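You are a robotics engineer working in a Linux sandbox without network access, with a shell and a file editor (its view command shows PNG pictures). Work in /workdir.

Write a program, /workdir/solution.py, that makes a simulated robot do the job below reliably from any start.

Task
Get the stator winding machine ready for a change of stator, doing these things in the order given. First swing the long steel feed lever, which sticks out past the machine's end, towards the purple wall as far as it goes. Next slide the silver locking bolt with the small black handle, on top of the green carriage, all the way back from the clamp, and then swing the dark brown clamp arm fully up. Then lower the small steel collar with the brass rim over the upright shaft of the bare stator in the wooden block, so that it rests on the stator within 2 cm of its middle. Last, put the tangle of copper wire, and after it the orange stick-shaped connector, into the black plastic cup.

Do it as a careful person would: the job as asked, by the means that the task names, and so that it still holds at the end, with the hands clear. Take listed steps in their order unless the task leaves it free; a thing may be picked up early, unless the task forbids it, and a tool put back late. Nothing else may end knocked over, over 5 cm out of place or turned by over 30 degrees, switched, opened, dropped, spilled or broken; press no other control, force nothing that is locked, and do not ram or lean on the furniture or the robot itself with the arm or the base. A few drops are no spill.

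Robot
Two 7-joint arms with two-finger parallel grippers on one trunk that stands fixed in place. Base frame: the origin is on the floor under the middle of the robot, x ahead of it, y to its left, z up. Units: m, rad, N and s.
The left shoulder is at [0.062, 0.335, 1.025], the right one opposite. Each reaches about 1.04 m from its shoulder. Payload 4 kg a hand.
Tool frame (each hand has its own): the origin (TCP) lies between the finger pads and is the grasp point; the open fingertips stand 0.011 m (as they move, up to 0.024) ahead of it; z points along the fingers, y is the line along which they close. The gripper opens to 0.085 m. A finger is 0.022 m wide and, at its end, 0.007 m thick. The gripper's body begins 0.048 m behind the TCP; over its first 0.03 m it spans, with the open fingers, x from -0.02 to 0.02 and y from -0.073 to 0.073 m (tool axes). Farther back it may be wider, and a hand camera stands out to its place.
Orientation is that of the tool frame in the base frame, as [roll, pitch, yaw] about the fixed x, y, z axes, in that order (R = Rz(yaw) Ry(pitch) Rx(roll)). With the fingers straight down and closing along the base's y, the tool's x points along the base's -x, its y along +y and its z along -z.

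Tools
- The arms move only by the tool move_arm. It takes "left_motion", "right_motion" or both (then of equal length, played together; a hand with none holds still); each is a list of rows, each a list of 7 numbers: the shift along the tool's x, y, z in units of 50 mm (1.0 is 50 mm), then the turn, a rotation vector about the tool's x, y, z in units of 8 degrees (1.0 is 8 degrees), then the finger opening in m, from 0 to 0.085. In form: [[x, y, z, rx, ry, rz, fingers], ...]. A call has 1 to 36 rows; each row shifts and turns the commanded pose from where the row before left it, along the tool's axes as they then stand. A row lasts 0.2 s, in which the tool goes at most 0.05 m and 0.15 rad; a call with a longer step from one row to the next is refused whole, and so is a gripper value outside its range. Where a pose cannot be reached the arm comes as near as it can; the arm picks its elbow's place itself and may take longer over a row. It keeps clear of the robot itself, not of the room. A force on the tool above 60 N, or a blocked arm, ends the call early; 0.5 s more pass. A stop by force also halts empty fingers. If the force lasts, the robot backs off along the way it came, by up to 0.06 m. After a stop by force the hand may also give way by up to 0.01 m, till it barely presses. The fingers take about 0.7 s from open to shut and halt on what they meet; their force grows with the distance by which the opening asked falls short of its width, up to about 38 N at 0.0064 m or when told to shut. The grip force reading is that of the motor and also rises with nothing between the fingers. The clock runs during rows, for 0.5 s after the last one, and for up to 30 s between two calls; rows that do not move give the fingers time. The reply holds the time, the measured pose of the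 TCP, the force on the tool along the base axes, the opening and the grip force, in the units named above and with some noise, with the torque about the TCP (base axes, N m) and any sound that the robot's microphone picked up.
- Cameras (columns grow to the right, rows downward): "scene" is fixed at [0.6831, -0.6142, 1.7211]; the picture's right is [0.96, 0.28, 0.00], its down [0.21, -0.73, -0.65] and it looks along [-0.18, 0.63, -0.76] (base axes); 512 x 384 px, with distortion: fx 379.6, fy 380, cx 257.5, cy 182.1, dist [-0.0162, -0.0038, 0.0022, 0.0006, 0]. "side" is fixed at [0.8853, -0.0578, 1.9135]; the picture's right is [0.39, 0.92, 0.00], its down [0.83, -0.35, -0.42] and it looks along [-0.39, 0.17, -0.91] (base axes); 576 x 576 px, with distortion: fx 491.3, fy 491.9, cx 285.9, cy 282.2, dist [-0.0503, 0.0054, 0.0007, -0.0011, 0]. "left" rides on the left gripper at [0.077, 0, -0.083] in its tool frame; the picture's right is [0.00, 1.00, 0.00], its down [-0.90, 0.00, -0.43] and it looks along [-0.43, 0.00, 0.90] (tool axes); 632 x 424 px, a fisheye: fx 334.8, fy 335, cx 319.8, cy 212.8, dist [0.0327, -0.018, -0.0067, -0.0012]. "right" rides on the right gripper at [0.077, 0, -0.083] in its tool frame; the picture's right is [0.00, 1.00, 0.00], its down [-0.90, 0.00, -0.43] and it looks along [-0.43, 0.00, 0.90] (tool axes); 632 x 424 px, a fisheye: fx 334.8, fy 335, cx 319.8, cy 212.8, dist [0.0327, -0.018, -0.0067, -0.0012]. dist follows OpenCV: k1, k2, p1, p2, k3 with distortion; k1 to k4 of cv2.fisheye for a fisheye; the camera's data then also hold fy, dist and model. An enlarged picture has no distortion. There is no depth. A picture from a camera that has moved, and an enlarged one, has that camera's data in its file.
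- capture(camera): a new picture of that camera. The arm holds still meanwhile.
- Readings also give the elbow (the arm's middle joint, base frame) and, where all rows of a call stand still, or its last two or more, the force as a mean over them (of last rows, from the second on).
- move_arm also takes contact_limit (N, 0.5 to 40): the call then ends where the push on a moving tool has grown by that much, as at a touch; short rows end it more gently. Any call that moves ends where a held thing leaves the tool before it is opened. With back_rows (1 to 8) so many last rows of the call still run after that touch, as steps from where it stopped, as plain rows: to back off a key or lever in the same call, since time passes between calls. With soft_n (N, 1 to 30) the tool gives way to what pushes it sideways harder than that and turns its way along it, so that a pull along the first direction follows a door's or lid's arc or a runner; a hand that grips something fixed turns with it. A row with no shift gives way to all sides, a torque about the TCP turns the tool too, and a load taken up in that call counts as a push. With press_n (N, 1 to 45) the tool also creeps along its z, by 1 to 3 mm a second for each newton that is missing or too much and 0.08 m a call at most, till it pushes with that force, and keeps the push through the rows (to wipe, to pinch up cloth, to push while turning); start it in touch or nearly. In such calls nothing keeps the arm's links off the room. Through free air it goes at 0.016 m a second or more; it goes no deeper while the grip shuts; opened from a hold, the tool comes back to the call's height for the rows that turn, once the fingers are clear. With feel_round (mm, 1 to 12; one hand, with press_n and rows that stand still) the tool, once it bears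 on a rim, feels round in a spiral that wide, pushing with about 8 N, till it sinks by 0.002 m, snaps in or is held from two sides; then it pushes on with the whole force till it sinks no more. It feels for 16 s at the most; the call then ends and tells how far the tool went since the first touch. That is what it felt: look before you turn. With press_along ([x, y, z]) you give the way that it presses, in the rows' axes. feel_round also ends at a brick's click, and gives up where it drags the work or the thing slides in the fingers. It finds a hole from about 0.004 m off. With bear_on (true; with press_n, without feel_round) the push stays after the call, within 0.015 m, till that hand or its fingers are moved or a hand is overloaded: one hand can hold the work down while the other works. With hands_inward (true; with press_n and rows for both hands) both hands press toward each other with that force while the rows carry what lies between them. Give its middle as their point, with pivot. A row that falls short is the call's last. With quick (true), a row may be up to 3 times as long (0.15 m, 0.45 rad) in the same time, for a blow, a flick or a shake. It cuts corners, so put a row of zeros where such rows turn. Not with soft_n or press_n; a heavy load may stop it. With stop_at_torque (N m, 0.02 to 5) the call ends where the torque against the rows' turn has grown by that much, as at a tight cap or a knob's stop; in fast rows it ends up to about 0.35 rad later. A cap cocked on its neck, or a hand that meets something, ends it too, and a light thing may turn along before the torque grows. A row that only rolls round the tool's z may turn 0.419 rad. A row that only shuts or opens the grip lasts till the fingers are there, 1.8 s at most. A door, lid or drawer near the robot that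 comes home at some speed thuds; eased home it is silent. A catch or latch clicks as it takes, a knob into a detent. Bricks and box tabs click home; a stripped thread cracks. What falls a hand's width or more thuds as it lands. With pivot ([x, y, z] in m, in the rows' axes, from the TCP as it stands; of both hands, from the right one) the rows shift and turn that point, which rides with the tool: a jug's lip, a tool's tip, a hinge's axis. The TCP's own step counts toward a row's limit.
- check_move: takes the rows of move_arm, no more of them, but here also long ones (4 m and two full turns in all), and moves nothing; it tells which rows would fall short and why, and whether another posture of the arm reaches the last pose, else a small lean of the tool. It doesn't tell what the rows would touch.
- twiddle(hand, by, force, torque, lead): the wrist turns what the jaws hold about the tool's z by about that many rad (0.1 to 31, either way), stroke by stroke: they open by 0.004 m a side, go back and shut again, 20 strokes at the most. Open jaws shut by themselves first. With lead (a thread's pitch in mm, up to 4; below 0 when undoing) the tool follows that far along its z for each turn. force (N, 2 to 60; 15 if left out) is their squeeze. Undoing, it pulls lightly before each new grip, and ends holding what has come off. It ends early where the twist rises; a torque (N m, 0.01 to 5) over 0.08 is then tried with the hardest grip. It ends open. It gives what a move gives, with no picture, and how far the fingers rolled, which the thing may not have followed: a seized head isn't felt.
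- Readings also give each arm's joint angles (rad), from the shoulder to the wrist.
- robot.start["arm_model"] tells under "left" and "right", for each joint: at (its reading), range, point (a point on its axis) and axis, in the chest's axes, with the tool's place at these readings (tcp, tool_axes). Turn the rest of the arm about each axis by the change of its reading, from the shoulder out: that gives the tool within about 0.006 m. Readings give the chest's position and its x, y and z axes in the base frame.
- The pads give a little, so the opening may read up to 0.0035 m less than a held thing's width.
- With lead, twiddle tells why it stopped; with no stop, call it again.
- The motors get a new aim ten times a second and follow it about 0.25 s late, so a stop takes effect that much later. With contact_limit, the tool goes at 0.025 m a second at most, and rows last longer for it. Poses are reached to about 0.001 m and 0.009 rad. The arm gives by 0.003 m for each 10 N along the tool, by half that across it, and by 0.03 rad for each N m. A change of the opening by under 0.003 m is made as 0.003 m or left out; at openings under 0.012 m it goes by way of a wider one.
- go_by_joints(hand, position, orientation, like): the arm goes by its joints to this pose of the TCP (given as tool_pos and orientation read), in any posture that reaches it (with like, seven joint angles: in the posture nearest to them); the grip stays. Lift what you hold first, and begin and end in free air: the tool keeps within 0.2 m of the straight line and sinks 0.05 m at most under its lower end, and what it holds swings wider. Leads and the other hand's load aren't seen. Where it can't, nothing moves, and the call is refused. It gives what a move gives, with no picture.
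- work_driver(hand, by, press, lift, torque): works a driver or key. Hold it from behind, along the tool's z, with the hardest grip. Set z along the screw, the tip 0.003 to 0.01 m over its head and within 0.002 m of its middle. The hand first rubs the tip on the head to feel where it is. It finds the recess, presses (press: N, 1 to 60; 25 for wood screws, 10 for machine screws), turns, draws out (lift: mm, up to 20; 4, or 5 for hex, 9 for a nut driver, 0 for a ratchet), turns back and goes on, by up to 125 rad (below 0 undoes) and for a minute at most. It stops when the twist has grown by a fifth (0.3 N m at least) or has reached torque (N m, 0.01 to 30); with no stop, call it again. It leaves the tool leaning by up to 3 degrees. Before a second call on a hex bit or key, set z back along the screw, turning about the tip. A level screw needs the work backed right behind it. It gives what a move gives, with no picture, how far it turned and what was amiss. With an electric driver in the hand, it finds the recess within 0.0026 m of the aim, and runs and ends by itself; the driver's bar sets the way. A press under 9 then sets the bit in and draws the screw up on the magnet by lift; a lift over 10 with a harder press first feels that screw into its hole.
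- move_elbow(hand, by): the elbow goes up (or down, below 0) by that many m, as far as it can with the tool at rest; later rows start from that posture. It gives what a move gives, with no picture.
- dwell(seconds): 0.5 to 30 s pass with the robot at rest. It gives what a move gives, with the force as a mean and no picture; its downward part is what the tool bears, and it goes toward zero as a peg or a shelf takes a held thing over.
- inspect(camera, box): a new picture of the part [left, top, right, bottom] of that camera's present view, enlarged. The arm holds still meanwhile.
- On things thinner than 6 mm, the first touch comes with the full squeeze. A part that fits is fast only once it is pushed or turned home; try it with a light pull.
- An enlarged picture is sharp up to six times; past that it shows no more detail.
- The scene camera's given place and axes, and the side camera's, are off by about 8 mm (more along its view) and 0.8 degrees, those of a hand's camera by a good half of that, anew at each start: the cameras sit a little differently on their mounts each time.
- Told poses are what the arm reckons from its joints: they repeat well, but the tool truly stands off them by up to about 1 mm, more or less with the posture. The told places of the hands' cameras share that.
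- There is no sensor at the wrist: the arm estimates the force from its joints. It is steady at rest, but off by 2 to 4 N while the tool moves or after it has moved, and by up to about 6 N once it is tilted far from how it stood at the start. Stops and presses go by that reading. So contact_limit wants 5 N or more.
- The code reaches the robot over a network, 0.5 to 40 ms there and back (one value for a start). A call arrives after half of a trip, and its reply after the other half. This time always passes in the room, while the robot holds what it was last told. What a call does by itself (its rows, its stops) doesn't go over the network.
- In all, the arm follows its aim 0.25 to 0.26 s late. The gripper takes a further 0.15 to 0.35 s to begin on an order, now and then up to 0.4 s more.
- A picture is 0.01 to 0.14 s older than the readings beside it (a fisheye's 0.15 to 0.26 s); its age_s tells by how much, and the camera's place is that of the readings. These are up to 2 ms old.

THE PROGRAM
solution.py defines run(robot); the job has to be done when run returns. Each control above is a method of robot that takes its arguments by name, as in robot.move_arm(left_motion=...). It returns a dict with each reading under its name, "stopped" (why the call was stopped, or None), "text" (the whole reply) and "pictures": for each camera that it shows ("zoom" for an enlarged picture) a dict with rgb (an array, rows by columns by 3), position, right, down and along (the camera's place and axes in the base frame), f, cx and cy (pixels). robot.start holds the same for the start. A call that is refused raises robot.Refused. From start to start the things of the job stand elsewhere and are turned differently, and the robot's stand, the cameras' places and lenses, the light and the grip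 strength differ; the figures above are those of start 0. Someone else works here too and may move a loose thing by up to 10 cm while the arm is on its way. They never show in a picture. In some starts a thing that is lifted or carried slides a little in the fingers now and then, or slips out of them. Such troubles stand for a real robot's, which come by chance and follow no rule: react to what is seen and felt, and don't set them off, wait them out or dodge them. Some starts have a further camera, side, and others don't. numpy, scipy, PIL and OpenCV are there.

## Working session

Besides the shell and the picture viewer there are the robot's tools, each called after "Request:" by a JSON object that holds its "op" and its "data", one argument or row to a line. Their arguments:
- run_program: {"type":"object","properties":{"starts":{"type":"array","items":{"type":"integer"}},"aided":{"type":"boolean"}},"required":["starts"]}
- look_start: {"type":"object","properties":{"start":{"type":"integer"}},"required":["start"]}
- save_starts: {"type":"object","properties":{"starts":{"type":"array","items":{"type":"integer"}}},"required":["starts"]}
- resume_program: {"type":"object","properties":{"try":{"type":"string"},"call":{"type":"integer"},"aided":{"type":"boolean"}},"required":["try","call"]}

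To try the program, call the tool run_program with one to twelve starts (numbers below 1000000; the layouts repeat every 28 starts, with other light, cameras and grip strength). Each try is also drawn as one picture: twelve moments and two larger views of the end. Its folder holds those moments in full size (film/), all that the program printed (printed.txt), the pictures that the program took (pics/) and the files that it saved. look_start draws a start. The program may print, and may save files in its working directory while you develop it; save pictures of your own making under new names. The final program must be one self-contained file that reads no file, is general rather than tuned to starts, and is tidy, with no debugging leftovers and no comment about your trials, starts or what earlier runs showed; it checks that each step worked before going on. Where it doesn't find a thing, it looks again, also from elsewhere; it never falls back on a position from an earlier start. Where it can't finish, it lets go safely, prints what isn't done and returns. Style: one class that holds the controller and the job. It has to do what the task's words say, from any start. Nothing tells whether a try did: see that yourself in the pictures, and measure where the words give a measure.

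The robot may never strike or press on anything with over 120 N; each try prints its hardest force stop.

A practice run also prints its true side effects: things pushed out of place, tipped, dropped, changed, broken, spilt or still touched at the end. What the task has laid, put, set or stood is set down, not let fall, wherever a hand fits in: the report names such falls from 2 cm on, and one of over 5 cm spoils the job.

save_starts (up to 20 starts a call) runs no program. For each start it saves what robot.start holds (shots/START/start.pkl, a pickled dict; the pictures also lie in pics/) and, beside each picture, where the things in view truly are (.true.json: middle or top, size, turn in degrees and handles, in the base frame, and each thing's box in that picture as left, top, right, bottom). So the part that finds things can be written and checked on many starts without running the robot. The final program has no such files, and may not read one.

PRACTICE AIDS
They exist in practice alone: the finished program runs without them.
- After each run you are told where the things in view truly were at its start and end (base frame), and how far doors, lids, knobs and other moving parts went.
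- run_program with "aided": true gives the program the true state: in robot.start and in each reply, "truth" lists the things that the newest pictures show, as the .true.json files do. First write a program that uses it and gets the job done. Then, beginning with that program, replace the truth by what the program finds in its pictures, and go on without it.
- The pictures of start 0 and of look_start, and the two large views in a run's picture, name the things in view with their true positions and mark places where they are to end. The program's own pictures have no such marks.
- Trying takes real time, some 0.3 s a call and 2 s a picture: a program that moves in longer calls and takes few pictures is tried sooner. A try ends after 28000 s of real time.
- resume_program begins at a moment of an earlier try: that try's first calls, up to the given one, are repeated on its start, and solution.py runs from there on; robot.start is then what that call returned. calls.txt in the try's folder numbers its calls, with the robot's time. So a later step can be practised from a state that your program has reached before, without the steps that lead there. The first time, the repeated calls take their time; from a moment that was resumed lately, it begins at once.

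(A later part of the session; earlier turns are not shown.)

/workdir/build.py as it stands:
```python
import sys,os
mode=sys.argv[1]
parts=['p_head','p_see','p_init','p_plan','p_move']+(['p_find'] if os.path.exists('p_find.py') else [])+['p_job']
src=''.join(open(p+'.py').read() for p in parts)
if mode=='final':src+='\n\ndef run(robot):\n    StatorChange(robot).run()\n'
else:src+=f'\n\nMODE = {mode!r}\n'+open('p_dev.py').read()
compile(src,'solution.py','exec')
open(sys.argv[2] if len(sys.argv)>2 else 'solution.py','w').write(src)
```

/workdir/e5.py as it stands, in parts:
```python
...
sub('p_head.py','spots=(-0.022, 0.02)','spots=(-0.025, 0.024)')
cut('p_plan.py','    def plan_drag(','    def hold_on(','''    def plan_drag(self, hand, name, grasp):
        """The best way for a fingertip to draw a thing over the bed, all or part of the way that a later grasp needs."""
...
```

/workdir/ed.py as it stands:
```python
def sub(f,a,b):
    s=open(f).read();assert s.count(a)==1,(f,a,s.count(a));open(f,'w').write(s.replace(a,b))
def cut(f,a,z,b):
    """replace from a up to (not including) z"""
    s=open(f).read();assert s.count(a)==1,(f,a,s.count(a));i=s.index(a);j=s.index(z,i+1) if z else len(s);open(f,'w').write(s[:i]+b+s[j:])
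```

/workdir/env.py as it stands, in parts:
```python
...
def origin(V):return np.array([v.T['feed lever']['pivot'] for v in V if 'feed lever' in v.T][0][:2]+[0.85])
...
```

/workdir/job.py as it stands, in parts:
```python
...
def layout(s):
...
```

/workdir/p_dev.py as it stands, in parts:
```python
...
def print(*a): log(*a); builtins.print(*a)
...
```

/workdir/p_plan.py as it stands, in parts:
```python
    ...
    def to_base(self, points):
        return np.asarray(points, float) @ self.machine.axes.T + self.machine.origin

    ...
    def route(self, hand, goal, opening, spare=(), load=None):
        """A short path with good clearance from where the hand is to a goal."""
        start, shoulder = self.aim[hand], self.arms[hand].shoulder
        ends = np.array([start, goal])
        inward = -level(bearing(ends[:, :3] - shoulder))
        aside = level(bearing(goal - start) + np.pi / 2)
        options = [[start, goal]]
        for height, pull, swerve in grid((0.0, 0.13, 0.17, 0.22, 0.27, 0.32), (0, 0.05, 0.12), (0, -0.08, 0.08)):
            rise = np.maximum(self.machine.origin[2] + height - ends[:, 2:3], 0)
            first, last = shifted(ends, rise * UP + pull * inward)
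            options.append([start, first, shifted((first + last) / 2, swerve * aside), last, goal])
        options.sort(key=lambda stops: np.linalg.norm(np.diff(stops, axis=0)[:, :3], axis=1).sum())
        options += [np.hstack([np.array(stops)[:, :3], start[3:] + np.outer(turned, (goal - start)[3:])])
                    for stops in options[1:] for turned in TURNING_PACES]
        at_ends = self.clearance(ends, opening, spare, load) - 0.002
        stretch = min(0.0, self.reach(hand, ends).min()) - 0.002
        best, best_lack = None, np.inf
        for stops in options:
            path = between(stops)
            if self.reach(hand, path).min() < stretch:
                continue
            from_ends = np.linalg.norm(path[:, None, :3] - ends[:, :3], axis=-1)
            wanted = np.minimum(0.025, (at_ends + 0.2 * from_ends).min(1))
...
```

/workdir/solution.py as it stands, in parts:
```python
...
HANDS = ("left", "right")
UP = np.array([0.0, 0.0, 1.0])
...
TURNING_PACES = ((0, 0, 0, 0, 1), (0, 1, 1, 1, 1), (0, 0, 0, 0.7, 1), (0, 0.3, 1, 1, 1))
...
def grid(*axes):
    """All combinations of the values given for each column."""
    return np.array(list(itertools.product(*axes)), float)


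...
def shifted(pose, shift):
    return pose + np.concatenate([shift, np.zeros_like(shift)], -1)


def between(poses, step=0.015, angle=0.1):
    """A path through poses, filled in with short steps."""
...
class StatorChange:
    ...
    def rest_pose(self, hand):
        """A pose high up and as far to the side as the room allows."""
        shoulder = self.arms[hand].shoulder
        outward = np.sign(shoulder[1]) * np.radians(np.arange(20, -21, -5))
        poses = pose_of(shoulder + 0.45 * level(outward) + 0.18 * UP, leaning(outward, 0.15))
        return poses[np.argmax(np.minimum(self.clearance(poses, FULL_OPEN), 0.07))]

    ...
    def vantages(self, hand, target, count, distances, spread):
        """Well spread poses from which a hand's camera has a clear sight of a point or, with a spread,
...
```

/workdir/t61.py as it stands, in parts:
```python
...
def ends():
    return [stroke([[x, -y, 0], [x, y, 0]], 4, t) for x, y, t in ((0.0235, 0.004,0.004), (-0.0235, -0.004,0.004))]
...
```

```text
truly, parts that move: feed lever turns from 0 (shut) to 56 (open) degrees: 56 at the start, 56 to 56 on the way, 56 at the end; clamp locking bolt slides from 0 (shut) to 55 (open) mm: 55 at the start, 55 to 55 on the way, 55 at the end; shaft clamp turns from 0 (shut) to 115 (open) degrees: -0 at the start, -0 to -0 on the way, -0 at the end; stator slide slides from 0 (shut) to 70 (open) mm: 70 at the start, 70 to 70 on the way, 70 at the end
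Traceback (most recent call last):
  File "solution.py", line 1702, in run
    StatorChange(robot).run()
    ~~~~~~~~~~~~~~~~~~~~~~~^^
  File "solution.py", line 1691, in run
    steps[0][1]()
    ~~~~~~~~~~~^^
  File "solution.py", line 1236, in survey
    self.survey_views += self.calibrate(hand, self.look(hand, self.to_base(spot), 5))
                                              ~~~~~~~~~^^^^^^^^^^^^^^^^^^^^^^^^^^^^^
  File "solution.py", line 1174, in look
    return [self.snap(hand) for pose in poses if self.travel(hand, pose)] or [self.snap(hand)]
                                                 ~~~~~~~~~~~^^^^^^^^^^^^
  File "solution.py", line 1095, in travel
    stops = self.route(hand, goal, opening, spare, load)
  File "solution.py", line 784, in route
    options += [np.hstack([np.array(stops)[:, :3], start[3:] + np.outer(turned, (goal - start)[3:])])
                ~~~~~~~~~^^^^^^^^^^^^^^^^^^^^^^^^^^^^^^^^^^^^^^^^^^^^^^^^^^^^^^^^^^^^^^^^^^^^^^^^^^^^
ValueError: all the input array dimensions except for the concatenation axis must match exactly, but along dimension 0, the array at index 0 has size 2 and the array at index 1 has size 5

start 118: the program crashed; ended at 18 s after 2 calls; force stops 0; side effects: none; picture: runs/059_start118/film.png
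truly, at the start (base frame, m): feed lever middle [0.565, -0.142, 0.932], turned to 56.0 degrees (shut 0.0, open 56.0); clamp locking bolt middle [0.841, 0.195, 1.04], slid to 0.055 (shut 0.0, open 0.055); shaft clamp middle [0.879, 0.243, 1.025], turned to -0.0 degrees (shut 0.0, open 115.0); shaft spacer collar middle [0.694, 0.129, 0.865], turned -45.0 degrees; bare stator middle [0.542, 0.033, 0.981], turned -45.0 degrees; copper wire wad middle [0.678, 0.239, 0.855], turned 50.0 degrees; canopy black top [0.631, 0.157, 0.854], turned -45.0 degrees; orange lead connector middle [0.573, -0.132, 0.856], turned -45.0 degrees; wooden stator stand middle [0.542, 0.033, 0.9], turned 45.0 degrees; fan canopy middle [0.631, 0.157, 0.87], turned -45.0 degrees
truly, at the end (base frame, m): feed lever middle [0.565, -0.142, 0.932], turned to 56.0 degrees (shut 0.0, open 56.0); clamp locking bolt middle [0.841, 0.195, 1.04], slid to 0.055 (shut 0.0, open 0.055); shaft clamp middle [0.879, 0.243, 1.025], turned to -0.0 degrees (shut 0.0, open 115.0); shaft spacer collar middle [0.694, 0.129, 0.865], turned -45.0 degrees; bare stator middle [0.542, 0.033, 0.981], turned -45.0 degrees; copper wire wad middle [0.678, 0.239, 0.855], turned 50.0 degrees; canopy black top [0.631, 0.157, 0.854], turned -45.0 degrees; orange lead connector middle [0.573, -0.132, 0.856], turned -45.0 degrees
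truly, parts that move: feed lever turns from 0 (shut) to 56 (open) degrees: 56 at the start, 56 to 56 on the way, 56 at the end; clamp locking bolt slides from 0 (shut) to 55 (open) mm: 55 at the start, 55 to 55 on the way, 55 at the end; shaft clamp turns from 0 (shut) to 115 (open) degrees: -0 at the start, -0 to -0 on the way, -0 at the end
Traceback (most recent call last):
  File "solution.py", line 1702, in run
    StatorChange(robot).run()
    ~~~~~~~~~~~~~~~~~~~~~~~^^
  File "solution.py", line 1691, in run
    steps[0][1]()
    ~~~~~~~~~~~^^
  File "solution.py", line 1236, in survey
    self.survey_views += self.calibrate(hand, self.look(hand, self.to_base(spot), 5))
                                              ~~~~~~~~~^^^^^^^^^^^^^^^^^^^^^^^^^^^^^
  File "solution.py", line 1174, in look
    return [self.snap(hand) for pose in poses if self.travel(hand, pose)] or [self.snap(hand)]
                                                 ~~~~~~~~~~~^^^^^^^^^^^^
  File "solution.py", line 1095, in travel
    stops = self.route(hand, goal, opening, spare, load)
  File "solution.py", line 784, in route
    options += [np.hstack([np.array(stops)[:, :3], start[3:] + np.outer(turned, (goal - start)[3:])])
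                ~~~~~~~~~^^^^^^^^^^^^^^^^^^^^^^^^^^^^^^^^^^^^^^^^^^^^^^^^^^^^^^^^^^^^^^^^^^^^^^^^^^^^
ValueError: all the input array dimensions except for the concatenation axis must match exactly, but along dimension 0, the array at index 0 has size 2 and the array at index 1 has size 5

start 119: the program crashed; ended at 34 s after 14 calls; force stops 0; side effects: none; picture: runs/059_start119/film.png
truly, at the start (base frame, m): feed lever middle [0.565, -0.142, 0.932], turned to 56.0 degrees (shut 0.0, open 56.0); clamp locking bolt middle [0.841, 0.195, 1.04], slid to 0.055 (shut 0.0, open 0.055); shaft clamp middle [0.879, 0.243, 1.025], turned to -0.0 degrees (shut 0.0, open 115.0); shaft spacer collar middle [0.69, 0.125, 0.865], turned -45.0 degrees; bare stator middle [0.538, 0.029, 0.981], turned -45.0 degrees; copper wire wad middle [0.66, 0.242, 0.855], turned -105.0 degrees; canopy black top [0.626, 0.153, 0.854], turned -45.0 degrees; orange lead connector middle [0.573, -0.132, 0.856], turned -45.0 degrees; wooden stator stand middle [0.538, 0.029, 0.9], turned 45.0 degrees; fan canopy middle [0.626, 0.153, 0.87], turned -45.0 degrees
truly, at the end (base frame, m): feed lever middle [0.565, -0.142, 0.932], turned to 56.0 degrees (shut 0.0, open 56.0); clamp locking bolt middle [0.841, 0.195, 1.04], slid to 0.055 (shut 0.0, open 0.055); shaft clamp middle [0.879, 0.243, 1.025], turned to -0.0 degrees (shut 0.0, open 115.0); shaft spacer collar middle [0.69, 0.125, 0.865], turned -45.0 degrees; bare stator middle [0.538, 0.029, 0.981], turned -45.0 degrees; copper wire wad middle [0.66, 0.242, 0.855], turned -105.0 degrees; canopy black top [0.626, 0.153, 0.854], turned -45.0 degrees; orange lead connector middle [0.573, -0.132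, 0.856], turned -45.0 degrees; wooden stator stand middle [0.538, 0.029, 0.9], turned 45.0 degrees; fan canopy middle [0.626, 0.153, 0.87], turned -45.0 degrees; spanner middle [0.761, 0.217, 0.854], turned 45.0 degrees; open ball bearing middle [0.799, -0.08, 0.948], turned -25.0 degrees; open ball bearing middle [0.799, -0.08, 0.928], turned -45.0 degrees; stator slide middle [0.866, 0.177, 0.912], slid to 0.07 (shut 0.0, open 0.07); sealed varnish bottle middle [0.854, -0.174, 0.985], turned -117.0 degrees; varnish bottle cap middle [0.995, -0.033, 1.113], turned -135.0 degrees
truly, parts that move: feed lever turns from 0 (shut) to 56 (open) degrees: 56 at the start, 56 to 56 on the way, 56 at the end; clamp locking bolt slides from 0 (shut) to 55 (open) mm: 55 at the start, 55 to 55 on the way, 55 at the end; shaft clamp turns from 0 (shut) to 115 (open) degrees: -0 at the start, -0 to -0 on the way, -0 at the end; stator slide slides from 0 (shut) to 70 (open) mm: 70 at the start, 70 to 70 on the way, 70 at the end
Traceback (most recent call last):
  File "solution.py", line 1702, in run
    StatorChange(robot).run()
    ~~~~~~~~~~~~~~~~~~~~~~~^^
  File "solution.py", line 1691, in run
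    steps[0][1]()
    ~~~~~~~~~~~^^
  File "solution.py", line 1236, in survey
    self.survey_views += self.calibrate(hand, self.look(hand, self.to_base(spot), 5))
                                              ~~~~~~~~~^^^^^^^^^^^^^^^^^^^^^^^^^^^^^
  File "solution.py", line 1174, in look
    return [self.snap(hand) for pose in poses if self.travel(hand, pose)] or [self.snap(hand)]
                                                 ~~~~~~~~~~~^^^^^^^^^^^^
  File "solution.py", line 1095, in travel
    stops = self.route(hand, goal, opening, spare, load)
  File "solution.py", line 784, in route
    options += [np.hstack([np.array(stops)[:, :3], start[3:] + np.outer(turned, (goal - start)[3:])])
                ~~~~~~~~~^^^^^^^^^^^^^^^^^^^^^^^^^^^^^^^^^^^^^^^^^^^^^^^^^^^^^^^^^^^^^^^^^^^^^^^^^^^^
ValueError: all the input array dimensions except for the concatenation axis must match exactly, but along dimension 0, the array at index 0 has size 2 and the array at index 1 has size 5

start 120: the program crashed; ended at 26 s after 8 calls; force stops 0; side effects: none; picture: runs/059_start120/film.png
truly, at the start (base frame, m): feed lever middle [0.565, -0.142, 0.932], turned to 56.0 degrees (shut 0.0, open 56.0); clamp locking bolt middle [0.841, 0.195, 1.04], slid to 0.055 (shut 0.0, open 0.055); shaft clamp middle [0.879, 0.243, 1.025], turned to -0.0 degrees (shut 0.0, open 115.0); shaft spacer collar middle [0.683, 0.088, 0.865], turned -45.0 degrees; bare stator middle [0.531, -0.008, 0.981], turned -45.0 degrees; copper wire wad middle [0.67, 0.244, 0.855], turned -167.0 degrees; canopy black top [0.619, 0.116, 0.854], turned -45.0 degrees; orange lead connector middle [0.573, -0.132, 0.856], turned -45.0 degrees; wooden stator stand middle [0.531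, -0.008, 0.9], turned 45.0 degrees; fan canopy middle [0.619, 0.116, 0.87], turned -45.0 degrees
truly, at the end (base frame, m): feed lever middle [0.565, -0.142, 0.932], turned to 56.0 degrees (shut 0.0, open 56.0); clamp locking bolt middle [0.841, 0.195, 1.04], slid to 0.055 (shut 0.0, open 0.055); shaft clamp middle [0.879, 0.243, 1.025], turned to -0.0 degrees (shut 0.0, open 115.0); shaft spacer collar middle [0.683, 0.088, 0.865], turned -45.0 degrees; bare stator middle [0.531, -0.008, 0.981], turned -45.0 degrees; copper wire wad middle [0.67, 0.244, 0.855], turned -167.0 degrees; canopy black top [0.619, 0.116, 0.854], turned -45.0 degrees; orange lead connector middle [0.573, -0.132, 0.856], turned -45.0 degrees; fan canopy middle [0.619, 0.116, 0.87], turned -45.0 degrees; wooden stator stand middle [0.531, -0.008, 0.9], turned 45.0 degrees; spanner middle [0.754, 0.18, 0.854], turned 45.0 degrees; open ball bearing middle [0.799, -0.081, 0.948], turned -25.0 degrees; stator slide middle [0.866, 0.177, 0.912], slid to 0.07 (shut 0.0, open 0.07); open ball bearing middle [0.799, -0.081, 0.928], turned -45.0 degrees; varnish bottle cap middle [0.995, -0.033, 1.113], turned -135.0 degrees; machine oil bottle middle [0.948, 0.064, 0.917], turned -45.0 degrees
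truly, parts that move: feed lever turns from 0 (shut) to 56 (open) degrees: 56 at the start, 56 to 56 on the way, 56 at the end; clamp locking bolt slides from 0 (shut) to 55 (open) mm: 55 at the start, 55 to 55 on the way, 55 at the end; shaft clamp turns from 0 (shut) to 115 (open) degrees: -0 at the start, -0 to -0 on the way, -0 at the end; stator slide slides from 0 (shut) to 70 (open) mm: 70 at the start, 70 to 70 on the way, 70 at the end
Traceback (most recent call last):
  File "solution.py", line 1702, in run
    StatorChange(robot).run()
    ~~~~~~~~~~~~~~~~~~~~~~~^^
  File "solution.py", line 1691, in run
    steps[0][1]()
    ~~~~~~~~~~~^^
  File "solution.py", line 1236, in survey
    self.survey_views += self.calibrate(hand, self.look(hand, self.to_base(spot), 5))
                                              ~~~~~~~~~^^^^^^^^^^^^^^^^^^^^^^^^^^^^^
  File "solution.py", line 1174, in look
    return [self.snap(hand) for pose in poses if self.travel(hand, pose)] or [self.snap(hand)]
                                                 ~~~~~~~~~~~^^^^^^^^^^^^
  File "solution.py", line 1095, in travel
    stops = self.route(hand, goal, opening, spare, load)
  File "solution.py", line 784, in route
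    options += [np.hstack([np.array(stops)[:, :3], start[3:] + np.outer(turned, (goal - start)[3:])])
                ~~~~~~~~~^^^^^^^^^^^^^^^^^^^^^^^^^^^^^^^^^^^^^^^^^^^^^^^^^^^^^^^^^^^^^^^^^^^^^^^^^^^^
ValueError: all the input array dimensions except for the concatenation axis must match exactly, but along dimension 0, the array at index 0 has size 2 and the array at index 1 has size 5

start 121: the program crashed; ended at 63 s after 30 calls; force stops 0; side effects: none; picture: runs/059_start121/film.png
truly, at the start (base frame, m): feed lever middle [0.6, -0.107, 0.932], turned to 56.0 degrees (shut 0.0, open 56.0); clamp locking bolt middle [0.876, 0.23, 1.04], slid to 0.055 (shut 0.0, open 0.055); shaft clamp middle [0.914, 0.278, 1.025], turned to -0.0 degrees (shut 0.0, open 115.0); shaft spacer collar middle [0.73, 0.165, 0.865], turned -45.0 degrees; bare stator middle [0.578, 0.069, 0.981], turned -45.0 degrees; copper wire wad middle [0.72, 0.281, 0.855], turned -45.0 degrees; canopy black top [0.667, 0.193, 0.854], turned -45.0 degrees; orange lead connector middle [0.609, -0.097, 0.856], turned -45.0 degrees; wooden stator stand middle [0.578, 0.069, 0.9], turned 45.0 degrees
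truly, at the end (base frame, m): feed lever middle [0.6, -0.107, 0.932], turned to 56.0 degrees (shut 0.0, open 56.0); clamp locking bolt middle [0.876, 0.23, 1.04], slid to 0.055 (shut 0.0, open 0.055); shaft clamp middle [0.914, 0.278, 1.025], turned to -0.0 degrees (shut 0.0, open 115.0); shaft spacer collar middle [0.73, 0.165, 0.865], turned -45.0 degrees; bare stator middle [0.578, 0.069, 0.981], turned -45.0 degrees; copper wire wad middle [0.72, 0.281, 0.855], turned -45.0 degrees; canopy black top [0.667, 0.193, 0.854], turned -45.0 degrees; orange lead connector middle [0.609, -0.097, 0.856], turned -45.0 degrees; open ball bearing middle [0.834, -0.045, 0.948], turned -25.0 degrees; wooden stator stand middle [0.578, 0.069, 0.9], turned 45.0 degrees; open ball bearing middle [0.834, -0.045, 0.928], turned -45.0 degrees; sealed varnish bottle middle [0.889, -0.139, 0.985], turned -117.0 degrees; sealed varnish bottle middle [0.96, -0.069, 0.985], turned -126.0 degrees; fan canopy middle [0.667, 0.193, 0.87], turned -45.0 degrees; varnish bottle cap middle [1.03, 0.002, 1.113], turned -135.0 degrees
truly, parts that move: feed lever turns from 0 (shut) to 56 (open) degrees: 56 at the start, 56 to 56 on the way, 56 at the end; clamp locking bolt slides from 0 (shut) to 55 (open) mm: 55 at the start, 55 to 55 on the way, 55 at the end; shaft clamp turns from 0 (shut) to 115 (open) degrees: -0 at the start, -0 to -0 on the way, -0 at the end; stator slide slides from 0 (shut) to 70 (open) mm: 70 at the start, 70 to 70 on the way, 70 at the end
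Traceback (most recent call last):
  File "solution.py", line 1702, in run
    StatorChange(robot).run()
    ~~~~~~~~~~~~~~~~~~~~~~~^^
  File "solution.py", line 1691, in run
    steps[0][1]()
    ~~~~~~~~~~~^^
  File "solution.py", line 1236, in survey
    self.survey_views += self.calibrate(hand, self.look(hand, self.to_base(spot), 5))
                                              ~~~~~~~~~^^^^^^^^^^^^^^^^^^^^^^^^^^^^^
  File "solution.py", line 1174, in look
    return [self.snap(hand) for pose in poses if self.travel(hand, pose)] or [self.snap(hand)]
                                                 ~~~~~~~~~~~^^^^^^^^^^^^
  File "solution.py", line 1095, in travel
    stops = self.route(hand, goal, opening, spare, load)
  File "solution.py", line 784, in route
    options += [np.hstack([np.array(stops)[:, :3], start[3:] + np.outer(turned, (goal - start)[3:])])
                ~~~~~~~~~^^^^^^^^^^^^^^^^^^^^^^^^^^^^^^^^^^^^^^^^^^^^^^^^^^^^^^^^^^^^^^^^^^^^^^^^^^^^
ValueError: all the input array dimensions except for the concatenation axis must match exactly, but along dimension 0, the array at index 0 has size 2 and the array at index 1 has size 5

start 122: the program crashed; ended at 66 s after 33 calls; force stops 0; side effects: none; picture: runs/059_start122/film.png
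truly, at the start (base frame, m): feed lever middle [0.635, -0.142, 0.932], turned to 56.0 degrees (shut 0.0, open 56.0); clamp locking bolt middle [0.912, 0.195, 1.04], slid to 0.055 (shut 0.0, open 0.055); shaft clamp middle [0.949, 0.243, 1.025], turned to -0.0 degrees (shut 0.0, open 115.0); shaft spacer collar middle [0.751, 0.082, 0.865], turned -24.0 degrees; bare stator middle [0.612, 0.033, 0.981], turned -45.0 degrees; copper wire wad middle [0.754, 0.245, 0.855], turned -45.0 degrees; canopy black top [0.701, 0.156, 0.854], turned -45.0 degrees; orange lead connector middle [0.644, -0.132, 0.856], turned -45.0 degrees; wooden stator stand middle [0.612, 0.033, 0.9], turned 45.0 degrees
truly, at the end (base frame, m): feed lever middle [0.635, -0.142, 0.932], turned to 56.0 degrees (shut 0.0, open 56.0); clamp locking bolt middle [0.912, 0.195, 1.04], slid to 0.055 (shut 0.0, open 0.055); shaft clamp middle [0.949, 0.243, 1.025], turned to -0.0 degrees (shut 0.0, open 115.0); shaft spacer collar middle [0.751, 0.082, 0.865], turned -24.0 degrees; bare stator middle [0.612, 0.033, 0.981], turned -45.0 degrees; copper wire wad middle [0.754, 0.245, 0.855], turned -45.0 degrees; canopy black top [0.701, 0.156, 0.854], turned -45.0 degrees; orange lead connector middle [0.644, -0.132, 0.856], turned -45.0 degrees; open ball bearing middle [0.87, -0.081, 0.948], turned -25.0 degrees; wooden stator stand middle [0.612, 0.033, 0.9], turned 45.0 degrees; open ball bearing middle [0.87, -0.081, 0.928], turned -45.0 degrees; sealed varnish bottle middle [0.924, -0.175, 0.985], turned -117.0 degrees; sealed varnish bottle middle [0.995, -0.104, 0.985], turned -126.0 degrees; fan canopy middle [0.701, 0.156, 0.87], turned -45.0 degrees; varnish bottle cap middle [1.066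, -0.033, 1.113], turned -135.0 degrees
truly, parts that move: feed lever turns from 0 (shut) to 56 (open) degrees: 56 at the start, 56 to 56 on the way, 56 at the end; clamp locking bolt slides from 0 (shut) to 55 (open) mm: 55 at the start, 55 to 55 on the way, 55 at the end; shaft clamp turns from 0 (shut) to 115 (open) degrees: -0 at the start, -0 to -0 on the way, -0 at the end; stator slide slides from 0 (shut) to 70 (open) mm: 70 at the start, 70 to 70 on the way, 70 at the end
Traceback (most recent call last):
  File "solution.py", line 1702, in run
    StatorChange(robot).run()
    ~~~~~~~~~~~~~~~~~~~~~~~^^
  File "solution.py", line 1691, in run
    steps[0][1]()
    ~~~~~~~~~~~^^
  File "solution.py", line 1682, in <lambda>
    ("swing the feed lever", lambda: self.operate("lever", self.swing_lever)),
                                     ~~~~~~~~~~~~^^^^^^^^^^^^^^^^^^^^^^^^^^^
  File "solution.py", line 1387, in operate
    work(attempt)
    ~~~~^^^^^^^^^
  File "solution.py", line 1419, in swing_lever
    self.push_handle("right", "lever", way, 0.07 * UP, LEVER_WIDTH, min(20 + 6 * attempt, 38))
    ~~~~~~~~~~~~~~~~^^^^^^^^^^^^^^^^^^^^^^^^^^^^^^^^^^^^^^^^^^^^^^^^^^^^^^^^^^^^^^^^^^^^^^^^^^
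  File "solution.py", line 1409, in push_handle
    if self.straddle(hand, name, way[0], back, width):
       ~~~~~~~~~~~~~^^^^^^^^^^^^^^^^^^^^^^^^^^^^^^^^^
  File "solution.py", line 1396, in straddle
    if not self.travel(hand, shifted(pose, back), (name,)):
           ~~~~~~~~~~~^^^^^^^^^^^^^^^^^^^^^^^^^^^^^^^^^^^^
  File "solution.py", line 1095, in travel
    stops = self.route(hand, goal, opening, spare, load)
  File "solution.py", line 784, in route
    options += [np.hstack([np.array(stops)[:, :3], start[3:] + np.outer(turned, (goal - start)[3:])])
                ~~~~~~~~~^^^^^^^^^^^^^^^^^^^^^^^^^^^^^^^^^^^^^^^^^^^^^^^^^^^^^^^^^^^^^^^^^^^^^^^^^^^^
ValueError: all the input array dimensions except for the concatenation axis must match exactly, but along dimension 0, the array at index 0 has size 2 and the array at index 1 has size 5

start 123: the program crashed; ended at 40 s after 17 calls; force stops 0; side effects: none; picture: runs/059_start123/film.png
truly, at the start (base frame, m): feed lever middle [0.529, -0.178, 0.932], turned to 56.0 degrees (shut 0.0, open 56.0); clamp locking bolt middle [0.805, 0.16, 1.04], slid to 0.055 (shut 0.0, open 0.055); shaft clamp middle [0.843, 0.208, 1.025], turned to -0.0 degrees (shut 0.0, open 115.0); shaft spacer collar middle [0.665, 0.099, 0.865], turned -45.0 degrees; bare stator middle [0.513, 0.004, 0.981], turned -45.0 degrees; copper wire wad middle [0.653, 0.215, 0.855], turned -45.0 degrees; canopy black top [0.601, 0.128, 0.854], turned -45.0 degrees; orange lead connector middle [0.538, -0.167, 0.856], turned -45.0 degrees; wooden stator stand middle [0.513, 0.004, 0.9], turned 45.0 degrees; fan canopy middle [0.601, 0.128, 0.87], turned -45.0 degrees
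truly, at the end (base frame, m): feed lever middle [0.529, -0.178, 0.932], turned to 56.0 degrees (shut 0.0, open 56.0); clamp locking bolt middle [0.805, 0.16, 1.04], slid to 0.055 (shut 0.0, open 0.055); shaft clamp middle [0.843, 0.208, 1.025], turned to -0.0 degrees (shut 0.0, open 115.0); shaft spacer collar middle [0.665, 0.099, 0.865], turned -45.0 degrees; bare stator middle [0.513, 0.004, 0.981], turned -45.0 degrees; copper wire wad middle [0.653, 0.215, 0.855], turned -45.0 degrees; canopy black top [0.601, 0.128, 0.854], turned -45.0 degrees; orange lead connector middle [0.538, -0.167, 0.856], turned -45.0 degrees; fan canopy middle [0.601, 0.128, 0.87], turned -45.0 degrees; wooden stator stand middle [0.513, 0.004, 0.9], turned 45.0 degrees; spanner middle [0.735, 0.191, 0.854], turned 45.0 degrees; stator slide middle [0.831, 0.141, 0.912], slid to 0.07 (shut 0.0, open 0.07); open ball bearing middle [0.764, -0.116, 0.948], turned -25.0 degrees; open ball bearing middle [0.764, -0.116, 0.928], turned -45.0 degrees; machine oil bottle middle [0.912, 0.029, 0.917], turned -45.0 degrees; varnish bottle cap middle [0.96, -0.068, 1.113], turned -135.0 degrees
truly, parts that move: feed lever turns from 0 (shut) to 56 (open) degrees: 56 at the start, 56 to 56 on the way, 56 at the end; clamp locking bolt slides from 0 (shut) to 55 (open) mm: 55 at the start, 55 to 55 on the way, 55 at the end; shaft clamp turns from 0 (shut) to 115 (open) degrees: -0 at the start, -0 to -0 on the way, -0 at the end; stator slide slides from 0 (shut) to 70 (open) mm: 70 at the start, 70 to 70 on the way, 70 at the end
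Traceback (most recent call last):
  File "solution.py", line 1702, in run
    StatorChange(robot).run()
    ~~~~~~~~~~~~~~~~~~~~~~~^^
  File "solution.py", line 1691, in run
    steps[0][1]()
    ~~~~~~~~~~~^^
  File "solution.py", line 1236, in survey
    self.survey_views += self.calibrate(hand, self.look(hand, self.to_base(spot), 5))
                                              ~~~~~~~~~^^^^^^^^^^^^^^^^^^^^^^^^^^^^^
  File "solution.py", line 1172, in look
    self.get_ready(hand)
    ~~~~~~~~~~~~~~^^^^^^
  File "solution.py", line 1125, in get_ready
    self.rest(HANDS[1 - HANDS.index(hand)])
    ~~~~~~~~~^^^^^^^^^^^^^^^^^^^^^^^^^^^^^^
  File "solution.py", line 1119, in rest
    self.travel(hand, goal)
    ~~~~~~~~~~~^^^^^^^^^^^^
  File "solution.py", line 1095, in travel
    stops = self.route(hand, goal, opening, spare, load)
  File "solution.py", line 784, in route
    options += [np.hstack([np.array(stops)[:, :3], start[3:] + np.outer(turned, (goal - start)[3:])])
                ~~~~~~~~~^^^^^^^^^^^^^^^^^^^^^^^^^^^^^^^^^^^^^^^^^^^^^^^^^^^^^^^^^^^^^^^^^^^^^^^^^^^^
ValueError: all the input array dimensions except for the concatenation axis must match exactly, but along dimension 0, the array at index 0 has size 2 and the array at index 1 has size 5

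start 124: the program crashed; ended at 40 s after 17 calls; force stops 0; side effects: none; picture: runs/059_start124/film.png
truly, at the start (base frame, m): feed lever middle [0.529, -0.107, 0.932], turned to 56.0 degrees (shut 0.0, open 56.0); clamp locking bolt middle [0.806, 0.23, 1.04], slid to 0.055 (shut 0.0, open 0.055); shaft clamp middle [0.843, 0.278, 1.025], turned to -0.0 degrees (shut 0.0, open 115.0); shaft spacer collar middle [0.66, 0.165, 0.865], turned -45.0 degrees; bare stator middle [0.508, 0.069, 0.981], turned -45.0 degrees; copper wire wad middle [0.643, 0.266, 0.855], turned 153.0 degrees; canopy black top [0.596, 0.193, 0.854], turned -45.0 degrees; orange lead connector middle [0.538, -0.097, 0.856], turned -45.0 degrees; wooden stator stand middle [0.508, 0.069, 0.9], turned 45.0 degrees; fan canopy middle [0.596, 0.193, 0.87], turned -45.0 degrees
truly, at the end (base frame, m): feed lever middle [0.529, -0.107, 0.932], turned to 56.0 degrees (shut 0.0, open 56.0); clamp locking bolt middle [0.806, 0.23, 1.04], slid to 0.055 (shut 0.0, open 0.055); shaft clamp middle [0.843, 0.278, 1.025], turned to -0.0 degrees (shut 0.0, open 115.0); shaft spacer collar middle [0.66, 0.165, 0.865], turned -45.0 degrees; bare stator middle [0.508, 0.069, 0.981], turned -45.0 degrees; copper wire wad middle [0.643, 0.266, 0.855], turned 153.0 degrees; canopy black top [0.596, 0.193, 0.854], turned -45.0 degrees; orange lead connector middle [0.538, -0.097, 0.856], turned -45.0 degrees; fan canopy middle [0.596, 0.193, 0.87], turned -45.0 degrees; wooden stator stand middle [0.508, 0.069, 0.9], turned 45.0 degrees; spanner middle [0.73, 0.257, 0.854], turned 45.0 degrees; stator slide middle [0.831, 0.212, 0.912], slid to 0.07 (shut 0.0, open 0.07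); open ball bearing middle [0.764, -0.045, 0.948], turned -25.0 degrees; open ball bearing middle [0.764, -0.045, 0.928], turned -45.0 degrees; machine oil bottle middle [0.912, 0.099, 0.917], turned -45.0 degrees; varnish bottle cap middle [0.96, 0.002, 1.113], turned -135.0 degrees
truly, parts that move: feed lever turns from 0 (shut) to 56 (open) degrees: 56 at the start, 56 to 56 on the way, 56 at the end; clamp locking bolt slides from 0 (shut) to 55 (open) mm: 55 at the start, 55 to 55 on the way, 55 at the end; shaft clamp turns from 0 (shut) to 115 (open) degrees: -0 at the start, -0 to -0 on the way, -0 at the end; stator slide slides from 0 (shut) to 70 (open) mm: 70 at the start, 70 to 70 on the way, 70 at the end
Traceback (most recent call last):
  File "solution.py", line 1702, in run
    StatorChange(robot).run()
    ~~~~~~~~~~~~~~~~~~~~~~~^^
  File "solution.py", line 1691, in run
    steps[0][1]()
    ~~~~~~~~~~~^^
  File "solution.py", line 1236, in survey
    self.survey_views += self.calibrate(hand, self.look(hand, self.to_base(spot), 5))
                                              ~~~~~~~~~^^^^^^^^^^^^^^^^^^^^^^^^^^^^^
  File "solution.py", line 1172, in look
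    self.get_ready(hand)
    ~~~~~~~~~~~~~~^^^^^^
  File "solution.py", line 1125, in get_ready
    self.rest(HANDS[1 - HANDS.index(hand)])
    ~~~~~~~~~^^^^^^^^^^^^^^^^^^^^^^^^^^^^^^
  File "solution.py", line 1119, in rest
    self.travel(hand, goal)
    ~~~~~~~~~~~^^^^^^^^^^^^
  File "solution.py", line 1095, in travel
    stops = self.route(hand, goal, opening, spare, load)
  File "solution.py", line 784, in route
    options += [np.hstack([np.array(stops)[:, :3], start[3:] + np.outer(turned, (goal - start)[3:])])
                ~~~~~~~~~^^^^^^^^^^^^^^^^^^^^^^^^^^^^^^^^^^^^^^^^^^^^^^^^^^^^^^^^^^^^^^^^^^^^^^^^^^^^
ValueError: all the input array dimensions except for the concatenation axis must match exactly, but along dimension 0, the array at index 0 has size 2 and the array at index 1 has size 5

start 125: the program crashed; ended at 60 s after 27 calls; force stops 0; side effects: none; picture: runs/059_start125/film.png
truly, at the start (base frame, m): feed lever middle [0.565, -0.142, 0.932], turned to 56.0 degrees (shut 0.0, open 56.0); clamp locking bolt middle [0.841, 0.195, 1.04], slid to 0.055 (shut 0.0, open 0.055); shaft clamp middle [0.879, 0.243, 1.025], turned to -0.0 degrees (shut 0.0, open 115.0); shaft spacer collar middle [0.675, 0.077, 0.865], turned 44.0 degrees; bare stator middle [0.542, 0.033, 0.981], turned -45.0 degrees; copper wire wad middle [0.683, 0.245, 0.855], turned -45.0 degrees; canopy black top [0.63, 0.157, 0.854], turned -45.0 degrees; orange lead connector middle [0.573, -0.132, 0.856], turned -45.0 degrees; wooden stator stand middle [0.542, 0.033, 0.9], turned 45.0 degrees
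truly, at the end (base frame, m): feed lever middle [0.565, -0.142, 0.932], turned to 56.0 degrees (shut 0.0, open 56.0); clamp locking bolt middle [0.841, 0.195, 1.04], slid to 0.055 (shut 0.0, open 0.055); shaft clamp middle [0.879, 0.243, 1.025], turned to -0.0 degrees (shut 0.0, open 115.0); shaft spacer collar middle [0.675, 0.077, 0.865], turned 44.0 degrees; bare stator middle [0.542, 0.033, 0.981], turned -45.0 degrees; copper wire wad middle [0.683, 0.245, 0.855], turned -45.0 degrees; canopy black top [0.63, 0.157, 0.854], turned -45.0 degrees; orange lead connector middle [0.573, -0.132, 0.856], turned -45.0 degrees; wooden stator stand middle [0.542, 0.033, 0.9], turned 45.0 degrees; open ball bearing middle [0.799, -0.08, 0.948], turned -25.0 degrees; open ball bearing middle [0.799, -0.08, 0.928], turned -45.0 degrees; sealed varnish bottle middle [0.854, -0.174, 0.985], turned -117.0 degrees; fan canopy middle [0.63, 0.157, 0.87], turned -45.0 degrees; sealed varnish bottle middle [0.924, -0.104, 0.985], turned -126.0 degrees; varnish bottle cap middle [0.995, -0.033, 1.113], turned -135.0 degrees
truly, parts that move: feed lever turns from 0 (shut) to 56 (open) degrees: 56 at the start, 56 to 56 on the way, 56 at the end; clamp locking bolt slides from 0 (shut) to 55 (open) mm: 55 at the start, 55 to 55 on the way, 55 at the end; shaft clamp turns from 0 (shut) to 115 (open) degrees: -0 at the start, -0 to -0 on the way, -0 at the end; stator slide slides from 0 (shut) to 70 (open) mm: 70 at the start, 70 to 70 on the way, 70 at the end
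Traceback (most recent call last):
  File "solution.py", line 1702, in run
    StatorChange(robot).run()
    ~~~~~~~~~~~~~~~~~~~~~~~^^
  File "solution.py", line 1691, in run
    steps[0][1]()
    ~~~~~~~~~~~^^
  File "solution.py", line 1236, in survey
    self.survey_views += self.calibrate(hand, self.look(hand, self.to_base(spot), 5))
                                              ~~~~~~~~~^^^^^^^^^^^^^^^^^^^^^^^^^^^^^
  File "solution.py", line 1174, in look
    return [self.snap(hand) for pose in poses if self.travel(hand, pose)] or [self.snap(hand)]
                                                 ~~~~~~~~~~~^^^^^^^^^^^^
  File "solution.py", line 1095, in travel
    stops = self.route(hand, goal, opening, spare, load)
  File "solution.py", line 784, in route
    options += [np.hstack([np.array(stops)[:, :3], start[3:] + np.outer(turned, (goal - start)[3:])])
                ~~~~~~~~~^^^^^^^^^^^^^^^^^^^^^^^^^^^^^^^^^^^^^^^^^^^^^^^^^^^^^^^^^^^^^^^^^^^^^^^^^^^^
ValueError: all the input array dimensions except for the concatenation axis must match exactly, but along dimension 0, the array at index 0 has size 2 and the array at index 1 has size 5
```

```bash
cd /workdir; cat > /tmp/e.py <<'E'
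from ed import *
cut('p_plan.py','        options = [[start, goal]]','        at_ends =','''        detours = []
        for height, pull, swerve in grid((0.0, 0.13, 0.17, 0.22, 0.27, 0.32), (0, 0.05, 0.12), (0, -0.08, 0.08)):
            rise = np.maximum(self.machine.origin[2] + height - ends[:, 2:3], 0)
            first, last = shifted(ends, rise * UP + pull * inward)
            detours.append(np.array([start, first, shifted((first + last) / 2, swerve * aside), last, goal]))
        detours.sort(key=lambda stops: np.linalg.norm(np.diff(stops[:, :3], axis=0), axis=1).sum())
        options = [ends, *detours, *(np.hstack([stops[:, :3], start[3:] + np.outer(pace, (goal - start)[3:])])
                                     for stops in detours for pace in TURNING_PACES)]
''')
E
PYTHONPATH=. python3 /tmp/e.py; cat > t65.py <<'E'
from job import *
import time
n=0;bad=0;t=time.time()
for s in (0,5,17,22):
    J=layout(s)
    for h in HANDS:
        J.aim[h]=J.rest_pose(h)
        for spot in ((0.14,0.16,0.04),(-0.02,0.07,0.1),(-0.05,0.05,0.01)):
            for p in J.vantages(h,J.to_base(spot),4,(0.25,0.32),0.09):
                r=J.route(h,p,0.05);n+=1;bad+=r is None
                if r is not None:between([J.aim[h],*r]);J.aim[h]=p
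print(n,bad,time.time()-t)
E
OMP_NUM_THREADS=1 python3 t65.py; python3 build.py final; python3 lint.py | grep -v "^kw"; grep -n "route(" solution.py
```

```text
96 0 1.7524659633636475
unused def __init__
772:    def route(self, hand, goal, opening, spare=(), load=None):
1095:        stops = self.route(hand, goal, opening, spare, load)
```

Request:
{"op": "run_program", "data": {
  "starts": [134,135]
}}

```text
start 134: the program ran to its end; ended at 478 s after 239 calls; force stops 0; side effects: none; picture: runs/060_start134/film.png
truly, at the start (base frame, m): feed lever middle [0.565, -0.142, 0.932], turned to 56.0 degrees (shut 0.0, open 56.0); clamp locking bolt middle [0.841, 0.195, 1.04], slid to 0.055 (shut 0.0, open 0.055); shaft clamp middle [0.879, 0.243, 1.025], turned to -0.0 degrees (shut 0.0, open 115.0); shaft spacer collar middle [0.698, 0.133, 0.865], turned -45.0 degrees; bare stator middle [0.546, 0.037, 0.981], turned -45.0 degrees; copper wire wad middle [0.687, 0.249, 0.855], turned -45.0 degrees; canopy black top [0.634, 0.161, 0.854], turned -45.0 degrees; orange lead connector middle [0.573, -0.132, 0.856], turned -45.0 degrees; wooden stator stand middle [0.546, 0.037, 0.9], turned 45.0 degrees
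truly, at the end (base frame, m): feed lever middle [0.638, -0.228, 0.932], turned to -0.0 degrees (shut 0.0, open 56.0); clamp locking bolt middle [0.752, 0.107, 1.04], slid to 0.0 (shut 0.0, open 0.055); shaft clamp middle [0.793, 0.158, 1.045], turned to 115.0 degrees (shut 0.0, open 115.0); shaft spacer collar middle [0.546, 0.037, 0.993], turned -47.0 degrees; bare stator middle [0.546, 0.037, 0.981], turned -45.0 degrees; copper wire wad middle [0.634, 0.16, 0.859], turned 23.0 degrees; canopy black top [0.634, 0.161, 0.854], turned -45.0 degrees; orange lead connector middle [0.636, 0.162, 0.871], turned -50.0 degrees
truly, parts that move: feed lever turns from 0 (shut) to 56 (open) degrees: 56 at the start, -0 to 56 on the way, -0 at the end; clamp locking bolt slides from 0 (shut) to 55 (open) mm: 55 at the start, -0 to 55 on the way, 0 at the end; shaft clamp turns from 0 (shut) to 115 (open) degrees: -0 at the start, -0 to 115 on the way, 115 at the end; stator slide slides from 0 (shut) to 70 (open) mm: 70 at the start, -0 to 70 on the way, -0 at the end; winding flyer turns from 0 (shut) to 360 (open) degrees: 0 at the start, 0 to 0 on the way, 0 at the end; green inch button slides from 0 (shut) to 4 (open) mm: -0 at the start, -0 to -0 on the way, -0 at the end

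start 135: the program ran to its end; ended at 345 s after 175 calls; force stops 0; side effects: none; picture: runs/060_start135/film.png
truly, at the start (base frame, m): feed lever middle [0.6, -0.178, 0.932], turned to 56.0 degrees (shut 0.0, open 56.0); clamp locking bolt middle [0.876, 0.16, 1.04], slid to 0.055 (shut 0.0, open 0.055); shaft clamp middle [0.914, 0.208, 1.025], turned to -0.0 degrees (shut 0.0, open 115.0); shaft spacer collar middle [0.725, 0.089, 0.865], turned -45.0 degrees; bare stator middle [0.573, -0.006, 0.981], turned -45.0 degrees; copper wire wad middle [0.715, 0.206, 0.855], turned -45.0 degrees; canopy black top [0.662, 0.118, 0.854], turned -45.0 degrees; orange lead connector middle [0.609, -0.167, 0.856], turned -45.0 degrees; wooden stator stand middle [0.573, -0.006, 0.9], turned 45.0 degrees
truly, at the end (base frame, m): feed lever middle [0.673, -0.264, 0.932], turned to -0.0 degrees (shut 0.0, open 56.0); clamp locking bolt middle [0.788, 0.071, 1.04], slid to 0.0 (shut 0.0, open 0.055); shaft clamp middle [0.828, 0.122, 1.045], turned to 115.0 degrees (shut 0.0, open 115.0); shaft spacer collar middle [0.573, -0.006, 0.993], turned -55.0 degrees; bare stator middle [0.573, -0.006, 0.981], turned -45.0 degrees; copper wire wad middle [0.66, 0.117, 0.859], turned -14.0 degrees; canopy black top [0.662, 0.118, 0.854], turned -45.0 degrees; orange lead connector middle [0.669, 0.112, 0.871], turned -40.0 degrees
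truly, parts that move: feed lever turns from 0 (shut) to 56 (open) degrees: 56 at the start, -0 to 56 on the way, -0 at the end; clamp locking bolt slides from 0 (shut) to 55 (open) mm: 55 at the start, -0 to 55 on the way, 0 at the end; shaft clamp turns from 0 (shut) to 115 (open) degrees: -0 at the start, -0 to 115 on the way, 115 at the end; stator slide slides from 0 (shut) to 70 (open) mm: 70 at the start, -0 to 70 on the way, -0 at the end; winding flyer turns from 0 (shut) to 360 (open) degrees: 0 at the start, 0 to 0 on the way, 0 at the end
```

```bash
cd /workdir; mkdir -p good3; cp p_head.py p_see.py p_init.py p_plan.py p_move.py p_find.py p_job.py solution.py good3/; md5sum solution.py
```

```text
f326f825c7e4fd3322a18a78818c2400  solution.py
```

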